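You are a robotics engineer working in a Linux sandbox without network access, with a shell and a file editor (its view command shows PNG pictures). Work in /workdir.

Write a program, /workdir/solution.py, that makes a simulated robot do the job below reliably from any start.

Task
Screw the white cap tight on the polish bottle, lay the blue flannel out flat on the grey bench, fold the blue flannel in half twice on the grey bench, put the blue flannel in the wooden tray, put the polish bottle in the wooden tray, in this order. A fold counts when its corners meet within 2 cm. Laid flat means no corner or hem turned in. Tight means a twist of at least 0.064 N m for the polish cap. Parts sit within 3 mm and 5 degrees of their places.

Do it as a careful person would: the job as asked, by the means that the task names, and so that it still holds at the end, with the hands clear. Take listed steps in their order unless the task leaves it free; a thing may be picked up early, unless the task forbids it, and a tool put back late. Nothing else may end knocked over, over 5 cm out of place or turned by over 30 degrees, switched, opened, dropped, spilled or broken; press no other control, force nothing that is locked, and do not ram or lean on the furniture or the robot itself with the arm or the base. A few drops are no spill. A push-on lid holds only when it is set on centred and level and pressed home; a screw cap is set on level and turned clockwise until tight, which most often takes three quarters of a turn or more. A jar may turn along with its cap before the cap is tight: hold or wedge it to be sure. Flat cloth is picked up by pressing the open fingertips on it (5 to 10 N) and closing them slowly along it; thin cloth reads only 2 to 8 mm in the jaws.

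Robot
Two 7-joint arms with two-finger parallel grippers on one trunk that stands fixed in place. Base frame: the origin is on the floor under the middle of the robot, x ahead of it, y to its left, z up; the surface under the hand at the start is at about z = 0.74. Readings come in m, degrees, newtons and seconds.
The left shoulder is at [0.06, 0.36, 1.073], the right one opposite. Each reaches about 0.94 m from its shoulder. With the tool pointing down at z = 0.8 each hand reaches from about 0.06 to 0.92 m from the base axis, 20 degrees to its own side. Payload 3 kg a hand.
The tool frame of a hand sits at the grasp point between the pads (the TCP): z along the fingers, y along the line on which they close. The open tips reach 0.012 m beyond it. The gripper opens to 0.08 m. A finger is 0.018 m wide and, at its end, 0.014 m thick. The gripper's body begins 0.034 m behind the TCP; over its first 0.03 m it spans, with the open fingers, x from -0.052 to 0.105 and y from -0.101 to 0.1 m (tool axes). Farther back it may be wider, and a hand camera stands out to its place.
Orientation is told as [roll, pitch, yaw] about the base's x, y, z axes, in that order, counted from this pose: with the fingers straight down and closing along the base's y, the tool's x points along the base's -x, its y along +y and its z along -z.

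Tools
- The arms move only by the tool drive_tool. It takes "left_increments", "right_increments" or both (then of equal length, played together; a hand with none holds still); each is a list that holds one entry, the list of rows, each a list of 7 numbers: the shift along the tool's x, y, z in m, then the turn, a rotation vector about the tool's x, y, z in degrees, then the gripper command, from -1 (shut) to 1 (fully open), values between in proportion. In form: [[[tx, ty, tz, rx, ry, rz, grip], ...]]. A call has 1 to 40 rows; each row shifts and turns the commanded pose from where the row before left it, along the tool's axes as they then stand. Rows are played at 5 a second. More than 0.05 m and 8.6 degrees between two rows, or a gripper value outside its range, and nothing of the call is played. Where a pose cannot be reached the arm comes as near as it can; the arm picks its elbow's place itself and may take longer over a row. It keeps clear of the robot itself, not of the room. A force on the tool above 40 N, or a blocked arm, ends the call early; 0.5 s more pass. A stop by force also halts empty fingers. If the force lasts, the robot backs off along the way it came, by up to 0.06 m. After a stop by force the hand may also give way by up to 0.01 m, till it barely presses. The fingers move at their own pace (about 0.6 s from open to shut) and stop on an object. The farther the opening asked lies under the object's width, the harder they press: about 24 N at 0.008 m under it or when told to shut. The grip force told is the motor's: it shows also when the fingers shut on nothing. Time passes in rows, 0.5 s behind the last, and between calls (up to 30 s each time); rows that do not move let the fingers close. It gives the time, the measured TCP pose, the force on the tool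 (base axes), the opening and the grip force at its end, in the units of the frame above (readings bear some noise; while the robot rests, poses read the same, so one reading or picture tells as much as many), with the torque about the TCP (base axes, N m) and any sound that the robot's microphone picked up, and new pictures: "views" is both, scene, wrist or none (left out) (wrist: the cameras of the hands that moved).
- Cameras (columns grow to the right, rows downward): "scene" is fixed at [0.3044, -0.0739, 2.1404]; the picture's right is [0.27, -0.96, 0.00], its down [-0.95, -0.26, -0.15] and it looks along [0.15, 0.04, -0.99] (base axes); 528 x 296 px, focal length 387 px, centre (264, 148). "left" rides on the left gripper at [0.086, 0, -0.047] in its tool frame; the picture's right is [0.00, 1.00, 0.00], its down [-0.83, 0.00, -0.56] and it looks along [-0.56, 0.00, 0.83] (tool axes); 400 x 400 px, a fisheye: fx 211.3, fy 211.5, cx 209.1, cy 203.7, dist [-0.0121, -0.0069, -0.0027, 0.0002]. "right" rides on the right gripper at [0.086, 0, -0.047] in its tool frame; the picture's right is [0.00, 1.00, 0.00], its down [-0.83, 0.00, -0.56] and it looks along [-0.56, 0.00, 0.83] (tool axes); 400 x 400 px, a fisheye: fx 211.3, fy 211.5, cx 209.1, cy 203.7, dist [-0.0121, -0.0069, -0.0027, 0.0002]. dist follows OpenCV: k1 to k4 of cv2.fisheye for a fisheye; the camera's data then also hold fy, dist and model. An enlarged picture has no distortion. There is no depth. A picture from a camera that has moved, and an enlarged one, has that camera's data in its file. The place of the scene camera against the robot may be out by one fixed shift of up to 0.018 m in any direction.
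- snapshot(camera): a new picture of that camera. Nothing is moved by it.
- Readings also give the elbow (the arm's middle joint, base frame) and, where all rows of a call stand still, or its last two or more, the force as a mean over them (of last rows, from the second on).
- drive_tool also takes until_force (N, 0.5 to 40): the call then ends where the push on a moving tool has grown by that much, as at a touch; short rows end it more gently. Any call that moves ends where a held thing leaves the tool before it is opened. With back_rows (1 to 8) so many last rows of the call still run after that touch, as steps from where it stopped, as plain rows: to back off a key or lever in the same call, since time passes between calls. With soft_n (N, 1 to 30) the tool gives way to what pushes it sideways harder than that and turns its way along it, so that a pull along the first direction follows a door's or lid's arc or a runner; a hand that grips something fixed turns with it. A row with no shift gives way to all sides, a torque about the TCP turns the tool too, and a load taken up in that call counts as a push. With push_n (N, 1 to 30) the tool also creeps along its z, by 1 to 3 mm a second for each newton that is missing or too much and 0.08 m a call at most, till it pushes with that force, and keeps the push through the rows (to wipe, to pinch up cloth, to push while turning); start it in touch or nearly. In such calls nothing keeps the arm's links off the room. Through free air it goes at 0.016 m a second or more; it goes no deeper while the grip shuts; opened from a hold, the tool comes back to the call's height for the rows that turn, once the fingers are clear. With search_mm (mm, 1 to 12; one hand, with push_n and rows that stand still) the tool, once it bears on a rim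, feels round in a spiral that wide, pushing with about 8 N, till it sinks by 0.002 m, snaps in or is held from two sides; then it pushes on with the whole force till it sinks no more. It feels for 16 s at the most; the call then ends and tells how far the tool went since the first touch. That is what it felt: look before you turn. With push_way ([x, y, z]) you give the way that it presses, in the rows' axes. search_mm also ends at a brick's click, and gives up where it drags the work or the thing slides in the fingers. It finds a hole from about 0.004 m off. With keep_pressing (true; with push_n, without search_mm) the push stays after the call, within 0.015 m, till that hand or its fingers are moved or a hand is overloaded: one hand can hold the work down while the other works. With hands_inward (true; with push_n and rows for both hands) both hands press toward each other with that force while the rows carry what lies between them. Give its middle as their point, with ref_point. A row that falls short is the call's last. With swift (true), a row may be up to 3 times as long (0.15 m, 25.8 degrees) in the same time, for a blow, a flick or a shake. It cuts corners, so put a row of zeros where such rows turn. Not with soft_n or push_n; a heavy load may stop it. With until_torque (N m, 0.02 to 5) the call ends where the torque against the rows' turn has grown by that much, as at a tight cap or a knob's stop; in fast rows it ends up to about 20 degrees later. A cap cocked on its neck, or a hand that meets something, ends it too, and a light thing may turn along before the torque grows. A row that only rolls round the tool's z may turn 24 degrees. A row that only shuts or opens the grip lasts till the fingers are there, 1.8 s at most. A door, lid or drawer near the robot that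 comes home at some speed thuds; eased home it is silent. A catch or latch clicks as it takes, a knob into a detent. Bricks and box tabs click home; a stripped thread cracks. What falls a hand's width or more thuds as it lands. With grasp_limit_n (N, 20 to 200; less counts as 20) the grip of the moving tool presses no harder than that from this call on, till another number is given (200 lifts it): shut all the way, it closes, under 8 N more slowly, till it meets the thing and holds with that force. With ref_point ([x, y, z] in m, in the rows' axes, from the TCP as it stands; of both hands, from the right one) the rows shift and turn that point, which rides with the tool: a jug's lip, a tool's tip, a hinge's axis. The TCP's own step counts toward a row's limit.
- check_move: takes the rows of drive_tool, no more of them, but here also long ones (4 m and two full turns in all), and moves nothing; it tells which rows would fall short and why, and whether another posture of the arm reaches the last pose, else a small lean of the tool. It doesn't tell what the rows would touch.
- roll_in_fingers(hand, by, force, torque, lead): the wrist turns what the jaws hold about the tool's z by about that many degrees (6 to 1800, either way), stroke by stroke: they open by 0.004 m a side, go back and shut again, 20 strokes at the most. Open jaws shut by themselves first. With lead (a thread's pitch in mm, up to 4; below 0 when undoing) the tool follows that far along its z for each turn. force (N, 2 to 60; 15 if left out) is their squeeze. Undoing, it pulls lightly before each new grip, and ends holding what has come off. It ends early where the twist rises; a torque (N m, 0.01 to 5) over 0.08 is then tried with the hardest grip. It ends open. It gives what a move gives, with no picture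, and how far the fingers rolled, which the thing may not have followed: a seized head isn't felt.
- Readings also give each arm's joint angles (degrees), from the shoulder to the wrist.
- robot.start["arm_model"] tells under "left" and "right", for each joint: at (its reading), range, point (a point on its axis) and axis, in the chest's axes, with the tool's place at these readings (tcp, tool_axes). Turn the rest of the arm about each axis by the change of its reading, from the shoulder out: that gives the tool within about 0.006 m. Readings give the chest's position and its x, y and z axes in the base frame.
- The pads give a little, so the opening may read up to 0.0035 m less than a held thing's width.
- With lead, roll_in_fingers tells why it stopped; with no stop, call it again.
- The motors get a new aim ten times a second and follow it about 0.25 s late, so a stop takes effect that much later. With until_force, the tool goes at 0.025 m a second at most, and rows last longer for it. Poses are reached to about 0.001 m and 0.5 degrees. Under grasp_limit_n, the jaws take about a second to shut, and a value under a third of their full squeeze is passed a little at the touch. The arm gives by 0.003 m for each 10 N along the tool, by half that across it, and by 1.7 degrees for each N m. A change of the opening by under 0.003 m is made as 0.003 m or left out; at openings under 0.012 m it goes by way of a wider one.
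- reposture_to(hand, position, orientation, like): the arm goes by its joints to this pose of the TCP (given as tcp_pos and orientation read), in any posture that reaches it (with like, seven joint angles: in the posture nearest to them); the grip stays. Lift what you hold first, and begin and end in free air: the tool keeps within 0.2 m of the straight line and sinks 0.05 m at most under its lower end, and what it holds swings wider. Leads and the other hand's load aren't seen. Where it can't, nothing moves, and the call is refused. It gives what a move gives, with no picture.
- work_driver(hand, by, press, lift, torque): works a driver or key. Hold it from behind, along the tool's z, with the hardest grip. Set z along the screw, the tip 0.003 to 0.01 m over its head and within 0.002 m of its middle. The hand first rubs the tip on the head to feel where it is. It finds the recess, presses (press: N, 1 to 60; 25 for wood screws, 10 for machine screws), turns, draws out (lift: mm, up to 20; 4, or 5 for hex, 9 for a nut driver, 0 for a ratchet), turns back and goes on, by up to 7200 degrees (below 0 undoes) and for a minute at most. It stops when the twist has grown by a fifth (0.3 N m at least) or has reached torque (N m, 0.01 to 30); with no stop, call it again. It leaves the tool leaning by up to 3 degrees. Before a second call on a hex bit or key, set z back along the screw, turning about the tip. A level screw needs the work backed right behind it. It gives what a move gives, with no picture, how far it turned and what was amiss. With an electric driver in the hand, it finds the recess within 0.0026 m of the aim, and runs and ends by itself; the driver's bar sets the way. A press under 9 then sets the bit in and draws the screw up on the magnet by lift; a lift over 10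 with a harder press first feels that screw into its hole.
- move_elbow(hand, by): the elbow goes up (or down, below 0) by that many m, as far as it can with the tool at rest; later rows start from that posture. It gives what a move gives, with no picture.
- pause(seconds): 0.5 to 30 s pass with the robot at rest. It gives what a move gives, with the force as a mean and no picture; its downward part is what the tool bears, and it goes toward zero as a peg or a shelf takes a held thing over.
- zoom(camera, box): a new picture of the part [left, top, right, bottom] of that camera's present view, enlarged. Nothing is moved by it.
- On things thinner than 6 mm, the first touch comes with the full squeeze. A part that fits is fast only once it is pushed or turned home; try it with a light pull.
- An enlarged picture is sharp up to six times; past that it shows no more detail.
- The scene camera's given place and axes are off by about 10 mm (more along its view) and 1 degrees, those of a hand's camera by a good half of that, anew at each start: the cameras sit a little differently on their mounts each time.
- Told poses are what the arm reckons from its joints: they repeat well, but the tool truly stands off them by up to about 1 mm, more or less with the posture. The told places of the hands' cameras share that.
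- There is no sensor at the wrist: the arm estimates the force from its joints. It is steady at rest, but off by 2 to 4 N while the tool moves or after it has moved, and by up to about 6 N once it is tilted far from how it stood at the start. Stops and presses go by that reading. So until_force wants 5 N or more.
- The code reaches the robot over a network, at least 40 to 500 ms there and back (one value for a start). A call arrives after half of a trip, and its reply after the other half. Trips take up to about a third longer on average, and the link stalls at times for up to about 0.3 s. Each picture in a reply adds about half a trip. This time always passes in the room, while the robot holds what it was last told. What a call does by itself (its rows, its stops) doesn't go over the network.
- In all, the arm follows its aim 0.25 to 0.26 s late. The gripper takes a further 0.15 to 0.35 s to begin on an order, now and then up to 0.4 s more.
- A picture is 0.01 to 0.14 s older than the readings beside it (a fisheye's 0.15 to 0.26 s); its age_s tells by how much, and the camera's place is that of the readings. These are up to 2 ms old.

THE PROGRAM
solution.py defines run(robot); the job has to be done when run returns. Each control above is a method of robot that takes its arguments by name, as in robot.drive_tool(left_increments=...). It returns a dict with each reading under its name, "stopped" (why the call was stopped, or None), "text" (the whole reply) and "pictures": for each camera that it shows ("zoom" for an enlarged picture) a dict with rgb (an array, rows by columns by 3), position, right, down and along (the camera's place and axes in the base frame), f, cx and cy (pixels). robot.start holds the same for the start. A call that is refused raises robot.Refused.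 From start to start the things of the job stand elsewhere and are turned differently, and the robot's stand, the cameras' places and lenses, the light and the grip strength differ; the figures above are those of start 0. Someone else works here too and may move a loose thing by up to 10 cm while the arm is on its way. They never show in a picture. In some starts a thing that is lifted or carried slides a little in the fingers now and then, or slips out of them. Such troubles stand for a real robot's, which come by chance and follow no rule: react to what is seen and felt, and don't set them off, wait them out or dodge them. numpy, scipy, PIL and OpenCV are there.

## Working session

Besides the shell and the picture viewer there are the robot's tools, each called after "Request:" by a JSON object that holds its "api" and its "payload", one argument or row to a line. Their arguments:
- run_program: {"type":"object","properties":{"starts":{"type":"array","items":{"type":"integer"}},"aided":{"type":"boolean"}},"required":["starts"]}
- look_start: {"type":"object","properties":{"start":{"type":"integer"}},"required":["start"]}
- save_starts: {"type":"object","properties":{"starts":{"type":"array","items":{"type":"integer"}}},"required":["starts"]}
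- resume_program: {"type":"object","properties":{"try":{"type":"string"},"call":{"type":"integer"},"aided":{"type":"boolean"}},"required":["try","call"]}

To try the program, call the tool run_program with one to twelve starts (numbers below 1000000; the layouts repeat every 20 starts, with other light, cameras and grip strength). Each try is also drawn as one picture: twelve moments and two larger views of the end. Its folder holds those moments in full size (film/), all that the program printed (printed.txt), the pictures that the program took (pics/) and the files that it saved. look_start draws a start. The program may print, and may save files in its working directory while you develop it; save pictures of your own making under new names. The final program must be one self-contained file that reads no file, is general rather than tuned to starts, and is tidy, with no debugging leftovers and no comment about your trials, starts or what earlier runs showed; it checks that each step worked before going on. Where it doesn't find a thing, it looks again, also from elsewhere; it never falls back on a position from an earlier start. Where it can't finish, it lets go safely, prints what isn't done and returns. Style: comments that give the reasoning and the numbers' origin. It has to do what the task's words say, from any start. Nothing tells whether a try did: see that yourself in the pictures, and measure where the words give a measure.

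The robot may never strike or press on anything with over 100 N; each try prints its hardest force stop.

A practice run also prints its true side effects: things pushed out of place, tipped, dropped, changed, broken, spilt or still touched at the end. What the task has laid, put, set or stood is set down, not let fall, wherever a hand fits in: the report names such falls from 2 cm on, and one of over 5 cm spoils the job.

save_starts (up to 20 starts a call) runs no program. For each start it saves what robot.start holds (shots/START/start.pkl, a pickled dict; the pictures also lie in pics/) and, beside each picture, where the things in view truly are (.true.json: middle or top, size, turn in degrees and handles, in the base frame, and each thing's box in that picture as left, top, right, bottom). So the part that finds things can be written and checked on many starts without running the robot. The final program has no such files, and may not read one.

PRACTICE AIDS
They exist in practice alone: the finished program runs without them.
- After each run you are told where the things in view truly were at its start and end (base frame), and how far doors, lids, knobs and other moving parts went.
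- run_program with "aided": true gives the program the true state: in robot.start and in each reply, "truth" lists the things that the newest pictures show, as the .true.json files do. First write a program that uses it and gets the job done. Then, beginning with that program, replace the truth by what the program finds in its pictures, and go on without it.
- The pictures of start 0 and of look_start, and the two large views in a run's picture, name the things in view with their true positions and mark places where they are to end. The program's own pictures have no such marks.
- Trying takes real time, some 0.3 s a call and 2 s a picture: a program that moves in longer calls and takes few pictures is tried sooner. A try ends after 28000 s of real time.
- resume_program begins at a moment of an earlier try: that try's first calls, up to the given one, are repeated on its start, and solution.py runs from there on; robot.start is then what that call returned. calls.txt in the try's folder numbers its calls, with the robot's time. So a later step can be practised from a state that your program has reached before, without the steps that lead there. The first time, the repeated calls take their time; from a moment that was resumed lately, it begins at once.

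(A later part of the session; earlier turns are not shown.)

```bash
cd /workdir; ls; ls src dev; cat src/a_motion.py src/b_vision.py
```

```text
dev
pics
runs
shots
solution.py
src
start0
dev:
acc.py
ba.py
cal.py
cor.py
exp.py
exp_fold_conv.py
exp_mid1.py
flat9.py
fs.py
hook.py
keeps.py
lay.py
lib0.py
lib1.py
lib2.py
looks.py
m.png
m2.png
mk.sh
mont.py
ov.py
ov0.png
ov1.png
pm.py
site0.py
st.py
t1.py
t2.py
t3.py
t4.py
t5.py
t6.py
var.py
vis.py

src:
a_motion.py
b_vision.py
c_cloth.py
import cv2
import numpy as np
from scipy.ndimage import gaussian_filter1d
from scipy.optimize import least_squares
from scipy.spatial.transform import Rotation

LEFT, RIGHT = HANDS = ("left", "right")
SIDE = {LEFT: 1, RIGHT: -1}
SHOULDER = {h: np.array([0.06, 0.36 * SIDE[h], 1.073]) for h in HANDS}
BENCH = 0.74            # height of the bench top
TIPS = 0.012            # the fingertips reach this far beyond the TCP
CLEAR = 0.88            # TCP height at which the tips pass over all loose things


class Failed(Exception):
    """A step could not be done; the text says which."""


# ---------------------------------------------------------------- geometry

def unit(v):
    return np.asarray(v, float) / np.linalg.norm(v)


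def bearing(v):
    return float(np.degrees(np.arctan2(v[1], v[0])))


def heading(angle):
    return np.array([np.cos(np.radians(angle)), np.sin(np.radians(angle))])


def wrap(angle):
    return (angle + 180) % 360 - 180


def pose(xy, z, yaw, lean=(0, 0)):
    """A hand's pose: TCP, yaw (not wrapped, so it tells the way the wrist is wound) and
    lean (level direction in which the fingers point, times their angle from straight down)."""
    return np.array([xy[0], xy[1], z, yaw, lean[0], lean[1]], float)


def moved(q, by=(0, 0), up=0.0, z=None, yaw=None, lean=None):
    return pose(q[:2] + by, q[2] + up if z is None else z,
                q[3] if yaw is None else yaw, q[4:] if lean is None else lean)


def tool_axes(q):
    turn = (Rotation.from_rotvec([q[5], -q[4], 0], degrees=True)
            * Rotation.from_euler("z", q[3], degrees=True))
    return turn.as_matrix() @ np.diag([-1.0, 1.0, -1.0])


def outward(hand, xy):
    return unit(np.asarray(xy)[:2] - SHOULDER[hand][:2])


def yaw_fits(hand, xy, yaw, margin=12):
    """The last joint turns from -209 to 119 degrees, counted from the arm's direction."""
    return -209 + margin <= SIDE[hand] * (yaw - bearing(outward(hand, xy))) <= 119 - margin


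def in_reach(hand, q, spare=0.008):
    """From the arm model: the wrist's middle lies 0.21 m behind the TCP and 0.088 m
    beside the tool's axis, and gets 0.719 m from the shoulder at the most."""
    axis = tool_axes(q)[:, 2]
    arm = q[:3] - 0.21 * axis - SHOULDER[hand]
    along = arm @ axis
    return np.hypot(along, np.linalg.norm(arm - along * axis) - 0.088) <= 0.719 - spare


def reaching(hand, q, most=45, way=None):
    """The pose, leaned just so far that the arm reaches it; None if `most` degrees won't do."""
    way = outward(hand, q) if way is None else way
    for angle in range(most + 1):
        leaned = moved(q, lean=q[4:] + angle * way)
        if in_reach(hand, leaned):
            return leaned
    return None


# ---------------------------------------------------------------- motion

class Arms:
    """Drives the hands through way points: a pose, (pose, opening) or (None, opening)."""

    def __init__(self, robot):
        self.robot = robot
        self.pose, self.width = {}, {}
        self.note(robot.start)
        self.opening = {h: 0.0 if robot.start[h + "_grasp_force"] > 3 else min(0.08, self.width[h])
                        for h in HANDS}

    def note(self, reply):
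        self.reply = reply
        for hand in HANDS:
            if hand + "_tcp_pos" not in reply:
                continue
            tcp = np.array(reply[hand + "_tcp_pos"])
            turn = Rotation.from_euler("xyz", reply[hand + "_orientation"], degrees=True)
            fingers = turn.apply([0, 0, -1.0])
            level = max(np.hypot(*fingers[:2]), 1e-9)
            lean = fingers[:2] / level * np.degrees(np.arctan2(level, -fingers[2]))
            upright = Rotation.from_rotvec([lean[1], -lean[0], 0], degrees=True).inv() * turn
            wound = bearing(outward(hand, tcp)) + SIDE[hand] * reply[hand + "_joint angles"][6]
            yaw = wound + wrap(upright.as_rotvec(degrees=True)[2] - wound)
            self.pose[hand] = pose(tcp, tcp[2], yaw, lean)
            self.width[hand] = reply[hand + "_width"]
        return reply

    def rows(self, paths, step, turn):
        here = {h: self.pose[h] for h in paths}
        opening = dict(self.opening)
        rows = {h: [] for h in paths}
        for k in range(max(map(len, paths.values()))):
            way = {}
            for hand, path in paths.items():
                point = path[min(k, len(path) - 1)]
                goal, width = point if isinstance(point, tuple) else (point, None)
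                way[hand] = np.zeros(6) if goal is None else goal - here[hand]
                opening[hand] = opening[hand] if width is None else width
            count = int(np.ceil(max(1, *(max(np.linalg.norm(w[:3]) / step, np.linalg.norm(w[3:]) / turn)
                                         for w in way.values()))))
            for hand in paths:
                for _ in range(count):
                    axes = tool_axes(here[hand])
                    here[hand] = here[hand] + way[hand] / count
                    spin = Rotation.from_matrix(axes.T @ tool_axes(here[hand])).as_rotvec(degrees=True)
                    shift = axes.T @ way[hand][:3] / count
                    rows[hand].append([float(v) for v in (*shift, *spin, opening[hand] / 0.04 - 1)])
        return rows

    def can(self, paths):
        """Whether the arms reach the whole way without meeting each other or the trunk."""
        rows = self.rows(paths, 0.1, 20)
        reply = self.robot.check_move(**{h + "_increments": [r[:40]] for h, r in rows.items()})
        return "short" not in reply["text"]

    def go(self, paths, step=0.045, turn=7.5, look=False, **options):
        """True if the way was gone to its end."""
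        rows = self.rows(paths, step, turn)
        if look:
            # a still row lets the arm settle, as the picture is older than the readings
            rows = {h: r + [[0.0] * 6 + r[-1][6:]] for h, r in rows.items()}
        count = len(next(iter(rows.values())))
        for first in range(0, count, 40):
            part = {h + "_increments": [r[first:first + 40]] for h, r in rows.items()}
            if look and first + 40 >= count:
                part["views"] = "wrist"
            reply = self.note(self.robot.drive_tool(**part, **options))
            for hand in paths:
                self.opening[hand] = (rows[hand][first:first + 40][-1][6] + 1) * 0.04
            if reply["stopped"] or "out of reach" in reply["text"]:
                return False
        return True

    def must(self, paths, **options):
        if not self.go(paths, **options):
            raise Blocked(self.reply["stopped"] or "a pose was out of reach")


class Blocked(Failed):
    """A move ended early."""


# ---------------------------------------------------------------- cameras

def project(picture, points):
    ray = np.asarray(points, float) - picture["position"]
    x, y, z = ray @ picture["right"], ray @ picture["down"], ray @ picture["along"]
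    if picture.get("model") == "fisheye":
        radius = np.hypot(x, y) + 1e-12
        angle = np.arctan2(radius, z)
        scale = angle * np.polyval([*picture["dist"][::-1], 1], angle ** 2) / radius
    else:
        scale = 1 / np.maximum(z, 1e-6)
    return np.stack([picture["cx"] + picture["f"] * x * scale,
                     picture["cy"] + picture.get("fy", picture["f"]) * y * scale], -1)


def remounted(picture, axes, error):
    """The picture with its camera shifted (in tool axes) and rolled by the mount's error."""
    roll = Rotation.from_rotvec(picture["along"] * error[3]).as_matrix()
    return dict(picture, position=picture["position"] + axes @ error[:3],
                right=roll @ picture["right"], down=roll @ picture["down"])


def mount_error(pictures, q):
    """Where a hand's camera truly sits, from the open pads in pictures taken at different places.

    The pads are the only thing that is dark in all of them. The point used is where a pad's
    end meets its innermost bulge; (0.0065, +-0.0368, 0.011) is that point in the tool frame."""
    axes = tool_axes(q)
    marks = q[:3] + np.array([[0.0065, -0.0368, 0.011], [0.0065, 0.0368, 0.011]]) @ axes.T
    grey = np.max([p["rgb"].mean(2) / np.median(p["rgb"][100:300, 100:300]) for p in pictures], 0)
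    grey = cv2.GaussianBlur(grey, (0, 0), 0.7)
    seen = []
    for side in (-1, 1):
        corner = project(pictures[-1], q[:3] + axes @ [0, side * 0.043, 0.003]).astype(int) - 45
        patch = cv2.resize(grey[corner[1]:corner[1] + 90, corner[0]:corner[0] + 90], None,
                           fx=4, fy=4, interpolation=cv2.INTER_CUBIC)
        dark = patch < 0.52 * np.percentile(patch, 4) + 0.48 * np.median(patch)
        dark = cv2.morphologyEx(dark.astype("u1"), cv2.MORPH_OPEN, disc(25))
        _, labels, stats, middles = cv2.connectedComponentsWithStats(dark)
        weight = stats[1:, cv2.CC_STAT_AREA] / (1 + ((middles[1:] - 180) ** 2).sum(1) / 100 ** 2)
        if len(weight) == 0:
            return None
        rows, columns = np.nonzero(labels == 1 + np.argmax(weight))
        if not 8000 < len(rows) < 30000:        # a pad covers about 28 x 42 px, here 4 times enlarged
            return None
        end = np.percentile(rows, 2)
        bulge = np.percentile(columns[rows < end + 104], 50 - 48 * side)
        seen.append(corner + (np.array([bulge, end]) + 0.5) / 4 - 0.5)

    def misfit(error):
        off = project(remounted(pictures[-1], axes, error), marks) - seen
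        return np.append(off.ravel() / 0.7, error / spread)

    spread = np.array([0.005, 0.005, 0.005, 0.009])     # of the mounts, in m and radians
    fit = least_squares(misfit, np.zeros(4), x_scale=spread)
    return fit.x if fit.cost < 11 else None


def disc(size):
    return cv2.getStructuringElement(cv2.MORPH_ELLIPSE, (size, size))


class Plan:
    """A picture redrawn as seen from straight above, true to scale at one height."""

    def __init__(self, pictures, middle, half, z=BENCH + 0.002, grain=0.001):
        self.grain, self.z = grain, z
        self.origin = np.asarray(middle, float)[:2] - half
        size = np.round(2 * np.broadcast_to(half, 2) / grain).astype(int)
        self.xy = self.place(np.stack(np.meshgrid(np.arange(size[0]), np.arange(size[1])), -1))
        points = np.dstack([self.xy, np.full(self.xy.shape[:2], z)])
        self.rgb = np.zeros((size[1], size[0], 3), "f4")
        self.seen = np.zeros((size[1], size[0]), bool)
        for picture in pictures:
            pixel = project(picture, points).astype("f4")
            height, width = picture["rgb"].shape[:2]
            inside = (pixel > 1).all(-1) & (pixel < [width - 2, height - 2]).all(-1)
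            inside &= open_view(picture, points)
            rgb = cv2.remap(picture["rgb"], pixel[..., 0], pixel[..., 1], cv2.INTER_CUBIC)
            self.rgb[inside] = rgb[inside]
            self.seen |= inside

    def place(self, pixel):
        return self.origin + (np.asarray(pixel) + 0.5) * self.grain

    def tint(self, white):
        """Logarithms of red and of blue over green, less those of the grey bench."""
        return tints(cv2.GaussianBlur(self.rgb, (0, 0), 0.8)) - white

    def outlines(self, mask):
        """The outlines of a mask's blobs in the base frame, the largest first."""
        found = cv2.findContours(mask.astype("u1"), cv2.RETR_EXTERNAL, cv2.CHAIN_APPROX_NONE)[0]
        return [self.place(c[:, 0]) for c in sorted(found, key=cv2.contourArea, reverse=True)]


def open_view(picture, points):
    """Which points lie within the lens's circle and short of the fingers, 14 degrees below its axis."""
    ray = points - picture["position"]
    along = ray @ picture["along"]
    return (along > 0.59 * np.linalg.norm(ray, axis=-1)) & (ray @ picture["down"] < 0.25 * along)


def tints(rgb):
    level = np.log(np.asarray(rgb, "f4") + 8)
    return level[..., [0, 2]] - level[..., [1]]


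def area(outline):
    return cv2.contourArea(np.asarray(outline, "f4"))


# ---------------------------------------------------------------- the flannel in pictures

def blue_mask(plan, white):
    """The flannel is 0.75 bluer than red, so its edge lies at half that; the sheen on its
    ridges brings it down to 0.2. Teal things are no bluer than they are green."""
    tint = plan.tint(white)
    blueness = (tint[..., 1] - tint[..., 0]) * (plan.seen & (tint[..., 1] > 0.04))
    sheen = cv2.erode((blueness > 0.18).astype("u1"), disc(5))
    return cv2.morphologyEx((blueness > 0.38) | sheen, cv2.MORPH_CLOSE, disc(3))


def flannel_outline(plan, white):
    """The outline of the largest blue patch, a point each millimetre, counter-clockwise."""
    found = plan.outlines(blue_mask(plan, white))
    if not found or area(found[0]) < 0.02 ** 2:
        return None
    line = gaussian_filter1d(found[0], 1.0, axis=0, mode="wrap")
    if cv2.contourArea(line.astype("f4"), True) < 0:
        line = line[::-1]
    line = np.vstack([line, line[:1]])
    length = np.append(0, np.cumsum(np.linalg.norm(np.diff(line, axis=0), axis=1)))
    steps = np.arange(0, length[-1], 0.001)
    return np.stack([np.interp(steps, length, line[:, k]) for k in (0, 1)], 1)


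class Corner:
    """A corner of an outline: tip, way (unit bisector, inward), angle, index on the outline,
    and flaw: about 1 or less for a cut corner lying flat, more for the rounded bend of a fold."""

    def __init__(self, outline, index):
        hems, bend = [], 0
        for side in (-1, 1):
            hem = outline[(index + side * np.arange(4, 25)) % len(outline)]
            middle = hem.mean(0)
            along, across = np.linalg.svd(hem - middle)[2]
            hems.append((middle, along * np.sign(along @ (middle - outline[index]))))
            bend = max(bend, np.abs((hem - middle) @ across).max())
        (a, along_a), (b, along_b) = hems
        self.tip = a + along_a * np.linalg.lstsq(np.c_[along_a, -along_b], b - a, rcond=None)[0][0]
        self.way = unit(along_a + along_b)
        self.angle = np.degrees(np.arccos(np.clip(along_a @ along_b, -1, 1)))
        self.index = index
        blunt = np.linalg.norm(outline - self.tip, axis=1).min()
        self.flaw = abs(self.angle - 90) / 25 + bend / 0.001 + max(0, blunt - 0.002) / 0.002


def corners_of(outline):
    back, ahead = np.roll(outline, 12, 0) - outline, np.roll(outline, -12, 0) - outline
    cross = ahead[:, 0] * back[:, 1] - ahead[:, 1] * back[:, 0]
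    angle = np.degrees(np.arctan2(cross, (back * ahead).sum(1))) % 360
    sharpest = np.min([np.roll(angle, k) for k in range(-10, 11)], 0)
    return [Corner(outline, i) for i in np.nonzero((angle < 135) & (angle == sharpest))[0]]
```

```bash
cd /workdir; cat src/c_cloth.py
```

```text
# ---------------------------------------------------------------- looking

PARK = {LEFT: (0.38, 0.33), RIGHT: (0.40, -0.55)}
SURVEY = 1.115          # TCP height from which a hand's camera takes in the whole flannel
HOVER = 0.86            # TCP height for a last look at a corner; the heap is up to 0.08 high


class Eyes:
    def __init__(self, arms):
        self.arms = arms
        self.error = {h: np.zeros(4) for h in HANDS}
        self.white = {}

    def corrected(self, hand, picture):
        return remounted(picture, tool_axes(self.arms.pose[hand]), self.error[hand])

    def picture(self, hand):
        """The picture that came with the last move, or a new one."""
        reply = self.arms.reply
        if hand not in reply.get("pictures", {}):
            reply = self.arms.robot.snapshot(camera=hand)
        return self.corrected(hand, reply["pictures"][hand])

    def enlarged(self, hand, picture, middle, radius, z=BENCH):
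        ring = [[*(np.asarray(middle)[:2] + radius * heading(a)), z] for a in range(0, 360, 30)]
        pixels = project(picture, ring)
        size = int(np.clip(np.ptp(pixels, axis=0).max(), 66, 300))
        left, top = np.clip((pixels.min(0) + pixels.max(0) - size) / 2, 0, 400 - size).astype(int).tolist()
        reply = self.arms.robot.zoom(camera=hand, box=[left, top, left + size, top + size])
        return self.corrected(hand, reply["pictures"]["zoom"])

    def calibrate(self):
        """Finds each camera's true place and the bench's colour in it. Returns the last pictures."""
        taken, found = {h: [] for h in HANDS}, {}
        # low enough for the pads to stand against the bench, and turned so that the background changes
        for x, y, z, yaw in [(0.44, 0.27, 0.97, 0), (0.40, 0.20, 0.95, -10), (0.42, 0.22, 0.95, 25),
                             (0.60, 0.30, 0.96, 35), (0.56, 0.20, 0.97, 5), (0.50, 0.20, 1.10, 0),
                             (0.62, 0.22, 0.95, 20), (0.38, 0.30, 0.95, 45), (0.50, 0.20, 1.10, 0)]:
            self.arms.must({h: [(pose((x, SIDE[h] * y - 0.05), z, -SIDE[h] * yaw), 0.08)] for h in HANDS},
                           look=True)
            for hand in HANDS:
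                taken[hand].append(self.arms.reply["pictures"][hand])
            if z > 1:
                found = {h: mount_error(taken[h], self.arms.pose[h]) for h in HANDS}
                if all(error is not None for error in found.values()):
                    break
        self.error.update({h: error for h, error in found.items() if error is not None})
        pictures = {h: self.picture(h) for h in HANDS}
        for hand in HANDS:
            plan = Plan([pictures[hand]], (0.65, -0.15), (0.2, 0.35), grain=0.003)
            tint = plan.tint(0)[plan.seen]
            white = np.median(tint, 0)
            for width in (0.25, 0.15, 0.08):
                white = np.median(tint[np.abs(tint - white).max(1) < width], 0)
            self.white[hand] = white
        return pictures

    def survey(self, hand, middle, radius):
        """Takes the hand's camera over a place. Returns its picture."""
        arms = self.arms
        yaw = arms.pose[hand][3]
        while not yaw_fits(hand, middle, yaw, 30):
            yaw -= np.sign(yaw - bearing(outward(hand, middle))) * 10
        # the camera sees 20 degrees behind itself, 0.14 m from this height, and rides 0.086 m behind the TCP
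        goal = pose(middle + heading(yaw) * (0.086 - max(0.06, radius - 0.13)), SURVEY, yaw)
        while not in_reach(hand, goal):
            goal = moved(goal, -0.01 * outward(hand, goal))
        arms.must({hand: [moved(arms.pose[hand], z=max(CLEAR, arms.pose[hand][2])), goal]}, look=True)
        return self.picture(hand)


# ---------------------------------------------------------------- the flannel

SHORT, LONG = 0.316, 0.387      # the flannel's sides
INSET = 0.031                   # from a corner's tip to the middle of a pinch: both fingertips lie on the cloth
SPAN = 0.034                    # opening for that pinch
HELD = 0.0015                   # two plies read 0.002 or more, empty jaws 0.001 or less


class Hold:
    """A pinched corner: `twist` is the hand's yaw less the bearing of the corner's bisector."""

    def __init__(self, twist, span):
        self.twist, self.span = twist, span


class Flannel:
    def __init__(self, arms, eyes, site):
        self.arms, self.eyes, self.site = arms, eyes, site
        self.middle, self.radius = site.flannel, 0.2

    def park(self, hand):
        here = self.arms.pose[hand]
        yaw = here[3] if yaw_fits(hand, PARK[hand], here[3], 25) else 0
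        if np.linalg.norm(here[:2] - PARK[hand]) > 0.02:
            self.arms.must({hand: [moved(here, z=max(here[2], CLEAR + 0.05)), pose(PARK[hand], 1.0, yaw)]})

    def look(self):
        """The flannel's outline, seen by the right hand from above."""
        self.park(LEFT)
        for _ in range(4):
            picture = self.eyes.survey(RIGHT, self.middle, self.radius)
            white = self.eyes.white[RIGHT]
            rough = flannel_outline(Plan([picture], self.middle, 0.4, grain=0.002), white)
            if rough is None:
                raise Failed("the flannel is not to be seen")
            middle, radius = cv2.minEnclosingCircle(rough.astype("f4"))
            whole = open_view(picture, np.c_[middle + (rough - middle) * 1.06, np.full(len(rough), BENCH)]).all()
            self.middle, self.radius = np.array(middle), radius + 0.02
            if whole:
                break
        sharp = self.eyes.enlarged(RIGHT, picture, self.middle, self.radius)
        self.plan = Plan([picture, sharp], self.middle, self.radius + 0.02)
        outline = flannel_outline(self.plan, white)
        keep('look', self.plan.rgb.astype('u1'), self.plan.origin, outline)  # DEV
        return outline

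    def corner_near(self, hand, tip, within=0.06):
        """The corner near `tip` in the hand's present picture."""
        plan = Plan([self.eyes.picture(hand)], tip, within + 0.04)
        outline = flannel_outline(plan, self.eyes.white[hand])
        near = [] if outline is None else [c for c in corners_of(outline) if np.linalg.norm(c.tip - tip) < within]
        keep('near', plan.rgb.astype('u1'), plan.origin, outline)  # DEV
        return min(near, key=lambda c: c.flaw + np.linalg.norm(c.tip - tip) / 0.015, default=None)

    def press(self, hand, q, lowest=BENCH + TIPS - 0.004):
        """Sets the fingertips down on what lies under pose q."""
        arms = self.arms
        start = max(q[2], lowest + 0.014)
        arms.must({hand: [moved(q, z=start + 0.02), moved(q, z=start)]})
        arms.go({hand: [moved(q, z=lowest)]}, step=0.002, until_force=5)

    def stroke(self, hand, by, opening, push):
        """Opens or shuts the jaws slowly while the tips press on the cloth and the hand moves `by`."""
        here, before = self.arms.pose[hand], self.arms.opening[hand]
        count = max(4, int(abs(opening - before) / 0.004))
        path = [(moved(here, by * k / count), before + (opening - before) * k / count) for k in range(count + 1)]
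        return self.arms.go({hand: [None] + path}, push_n=push)

    def pinch(self, hand, tip, way, twist, inset=INSET, span=SPAN):
        """Pinches up the cloth at a corner. The hand moves inward by half the opening as it
        shuts, so that the rest of the cloth stays where it is. True if the jaws hold it."""
        arms = self.arms
        q = pose(tip + inset * way, 0.76, twist + bearing(way))
        q[3] = arms.pose[hand][3] + wrap(q[3] - arms.pose[hand][3])
        arms.must({hand: [(moved(q, z=0.82), span)]})
        self.press(hand, q)
        self.stroke(hand, way * span / 2, 0.0, 7)
        arms.must({hand: [moved(arms.pose[hand], up=0.025)]})
        return arms.width[hand] > HELD

    def way_over(self, hand, corner, twist):
        yaw = min((bearing(corner.way) + twist + k for k in (-360, 0, 360)),
                  key=lambda y: abs(SIDE[hand] * (y - bearing(outward(hand, corner.tip))) + 45))
        above = pose(corner.tip + INSET * corner.way, HOVER, yaw)
        here = self.arms.pose[hand]
        return [(moved(here, z=max(here[2], HOVER)), SPAN), moved(above, z=max(HOVER, min(here[2], 0.95))), above]

    def take(self, hand, corner, twists):
        """Tries to pinch a corner with each hand yaw in turn, looking closely before each try."""
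        for twist in twists:
            path = self.way_over(hand, corner, twist)
            if not self.arms.can({hand: path}):
                continue
            self.arms.must({hand: path}, look=True)
            corner = self.corner_near(hand, corner.tip)
            if corner is None:
                return None
            print('take', hand, twist, _r(corner.tip), _r(corner.way), corner.flaw); cloth()  # DEV
            if self.pinch(hand, corner.tip, corner.way, twist):
                return Hold(twist, SPAN)
        return None

    def unpinch(self, hand, way, span):
        """Sets a pinch down and undoes it: the opening fingertips spread the cloth out again."""
        arms = self.arms
        # coming down inward turns the dangling tip outward, so that it isn't tucked under
        here = moved(arms.pose[hand], way * 0.012, z=BENCH + TIPS + 0.004)
        arms.must({hand: [here]}, step=0.005)
        arms.go({hand: [moved(here, z=BENCH + TIPS - 0.004)]}, step=0.002, until_force=5)
        self.stroke(hand, -way * (span / 2 + 0.016), span, 5)
        arms.must({hand: [moved(arms.pose[hand], up=0.04)]})

    def choose_pair(self, outline):
        """Two corners with one hem between them, for the left and the right hand."""
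        corners = [c for c in corners_of(outline) if c.flaw < 3.5]
        best = None
        for a in corners:
            for b in corners:
                hem = (a.index - b.index) % len(outline) * 0.001
                askew = abs(wrap(bearing(b.tip - a.tip) + 90))
                if not (0.16 < hem < 0.45 and askew < 105 and np.linalg.norm(a.tip - b.tip) > 0.15):
                    continue
                cost = a.flaw + b.flaw + askew / 90 + max(0, 0.27 - hem, hem - LONG) / 0.04
                if best is None or cost < best[0]:
                    best = cost, a, b
        return best and best[1:]

    def bring_near(self, corner):
        """The right hand drags a corner to where the left one reaches it."""
        site = self.site
        hold = self.take(RIGHT, corner, (90, 0))
        if hold:
            here = self.arms.pose[RIGHT]
            goal = np.array([site.front + 0.09, site.left - 0.04])
            goal = here[:2] + unit(goal - here[:2]) * min(np.linalg.norm(goal - here[:2]),
                                                          np.linalg.norm(here[:2] - SHOULDER[LEFT][:2]) - 0.72)
            self.arms.must({RIGHT: [pose(goal, 0.775, here[3]), pose(goal, 0.764, here[3])]}, step=0.03)
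            self.unpinch(RIGHT, heading(here[3] - hold.twist), hold.span)

    def hang_and_lay(self, a, b):
        arms, site = self.arms, self.site
        holds = {RIGHT: self.take(RIGHT, b, (0, -90))}
        if not holds[RIGHT]:
            return
        here = arms.pose[RIGHT]
        twists = (-90, 0) if holds[RIGHT].twist == 0 else (0, -90)
        aside = unit(unit(b.tip - a.tip) + [0, -1.5])
        for shift in (0, 0.04, 0.04, 0.04):
            here = moved(here, shift * aside)
            arms.must({RIGHT: [moved(here, z=0.80, lean=-30 * aside)]}, step=0.025)
            path = self.way_over(LEFT, a, twists[0])
            if arms.can({LEFT: path + [moved(path[-1], 0.03 * a.way, z=0.76)]}):
                break
        holds[LEFT] = self.take(LEFT, a, twists)
        if not holds[LEFT]:
            self.park(LEFT)
            arms.must({RIGHT: [moved(here, z=0.764)]})
            self.unpinch(RIGHT, heading(here[3] - holds[RIGHT].twist), SPAN)
            return
        # Up and round until the hands stand side by side, leaning apart so that the arms keep clear.
        start = {h: arms.pose[h] for h in HANDS}
        middle, gap = (start[LEFT] + start[RIGHT])[:2] / 2, (start[LEFT] - start[RIGHT])[:2]
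        yaw = {h: -135 * SIDE[h] + holds[h].twist for h in HANDS}
        hang = np.array([max(site.front - 0.02, 0.25), site.left - SHORT / 2])
        paths = {h: [] for h in HANDS}
        for share, z, lean in [(0, 0.82, 15), (0.15, 0.95, 22), (0.55, 1.08, 22), (1, 1.13, 10)]:
            across = heading(bearing(gap) + min(1, 1.6 * share) * wrap(90 - bearing(gap)))
            apart = np.linalg.norm(gap) + share * max(0, 0.23 - np.linalg.norm(gap))
            for h in HANDS:
                paths[h].append(pose(middle + share * (hang - middle) + SIDE[h] * across * apart / 2, z,
                                     start[h][3] + share * (yaw[h] - start[h][3]),
                                     -SIDE[h] * unit(across + [0, 1.5]) * (lean if share or h == LEFT else 28)))
        arms.must(paths, step=0.035)
        arms.go({RIGHT: [moved(arms.pose[RIGHT], (0, arms.pose[LEFT][1] - 0.37 - arms.pose[RIGHT][1]))]},
                step=0.004, until_force=7)
        apart = arms.pose[LEFT][1] - arms.pose[RIGHT][1] - 0.004
        depth = LONG if apart < 0.295 else SHORT
        print('apart', apart, arms.width)  # DEV
        y = {LEFT: site.left - 0.035, RIGHT: site.left - 0.035 - apart}
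        end = site.front + 0.02 + depth - 0.035
        while reaching(LEFT, pose((end + 0.015, y[LEFT]), 0.755, 0), 17) is None:
            end -= 0.005
        x = hang[0]
        way = [(x, BENCH + depth - 0.03), (x, BENCH + depth - 0.14), (x + 0.08, BENCH + depth - 0.21),
               (end - 0.04, 0.78), (end, 0.768)]
        # close to the trunk the fingers point back, or the elbows would have to fold too far
        paths = {h: [pose((x, y[h]), z, yaw[h], (-np.clip((0.35 - x) * 220, 0, 22), 0)) for x, z in way]
                 for h in HANDS}
        lean = reaching(LEFT, pose((end + 0.015, y[LEFT]), 0.755, 0), 17)[4:]
        paths[LEFT][-2:] = [moved(q, lean=lean) for q in paths[LEFT][-2:]]
        arms.must(paths, step=0.03)
        for hand in HANDS:
            self.unpinch(hand, heading(-135 * SIDE[hand]), holds[hand].span)
        self.middle, self.radius = np.array([end - depth / 2 + 0.03, (y[LEFT] + y[RIGHT]) / 2]), 0.27

    def flat(self, outline):
        """The four corners if the flannel lies flat: near left, near right, far right, far left."""
        box = cv2.boxPoints(cv2.minAreaRect(outline.astype("f4"))).astype(float)
        box = box[np.argsort([(bearing(p - box.mean(0)) - 90) % 360 for p in box])]
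        corners = [min(corners_of(outline), key=lambda c: np.linalg.norm(c.tip - p)) for p in box]
        print('flat?', round(area(outline) / (SHORT * LONG), 3), [(round(float(np.linalg.norm(c.tip - p)), 3), round(float(c.flaw), 1)) for c, p in zip(corners, box)])  # DEV
        if area(outline) > 0.96 * SHORT * LONG and all(np.linalg.norm(c.tip - p) < 0.015 for c, p in zip(corners, box)):
            return corners

    def spread(self, tries=8):
        for _ in range(tries):
            outline = self.look()
            cloth('look')  # DEV
            corners = self.flat(outline)
            if corners:
                return corners
            pair = self.choose_pair(outline)
            if pair is None:
                raise Failed("no corners")
            a, b = pair
            if not in_reach(LEFT, pose(a.tip + (INSET + SPAN / 2) * a.way, 0.752, 0)):
                self.bring_near(a)
            else:
                self.hang_and_lay(a, b)
        raise Failed("the flannel is not laid flat")
```

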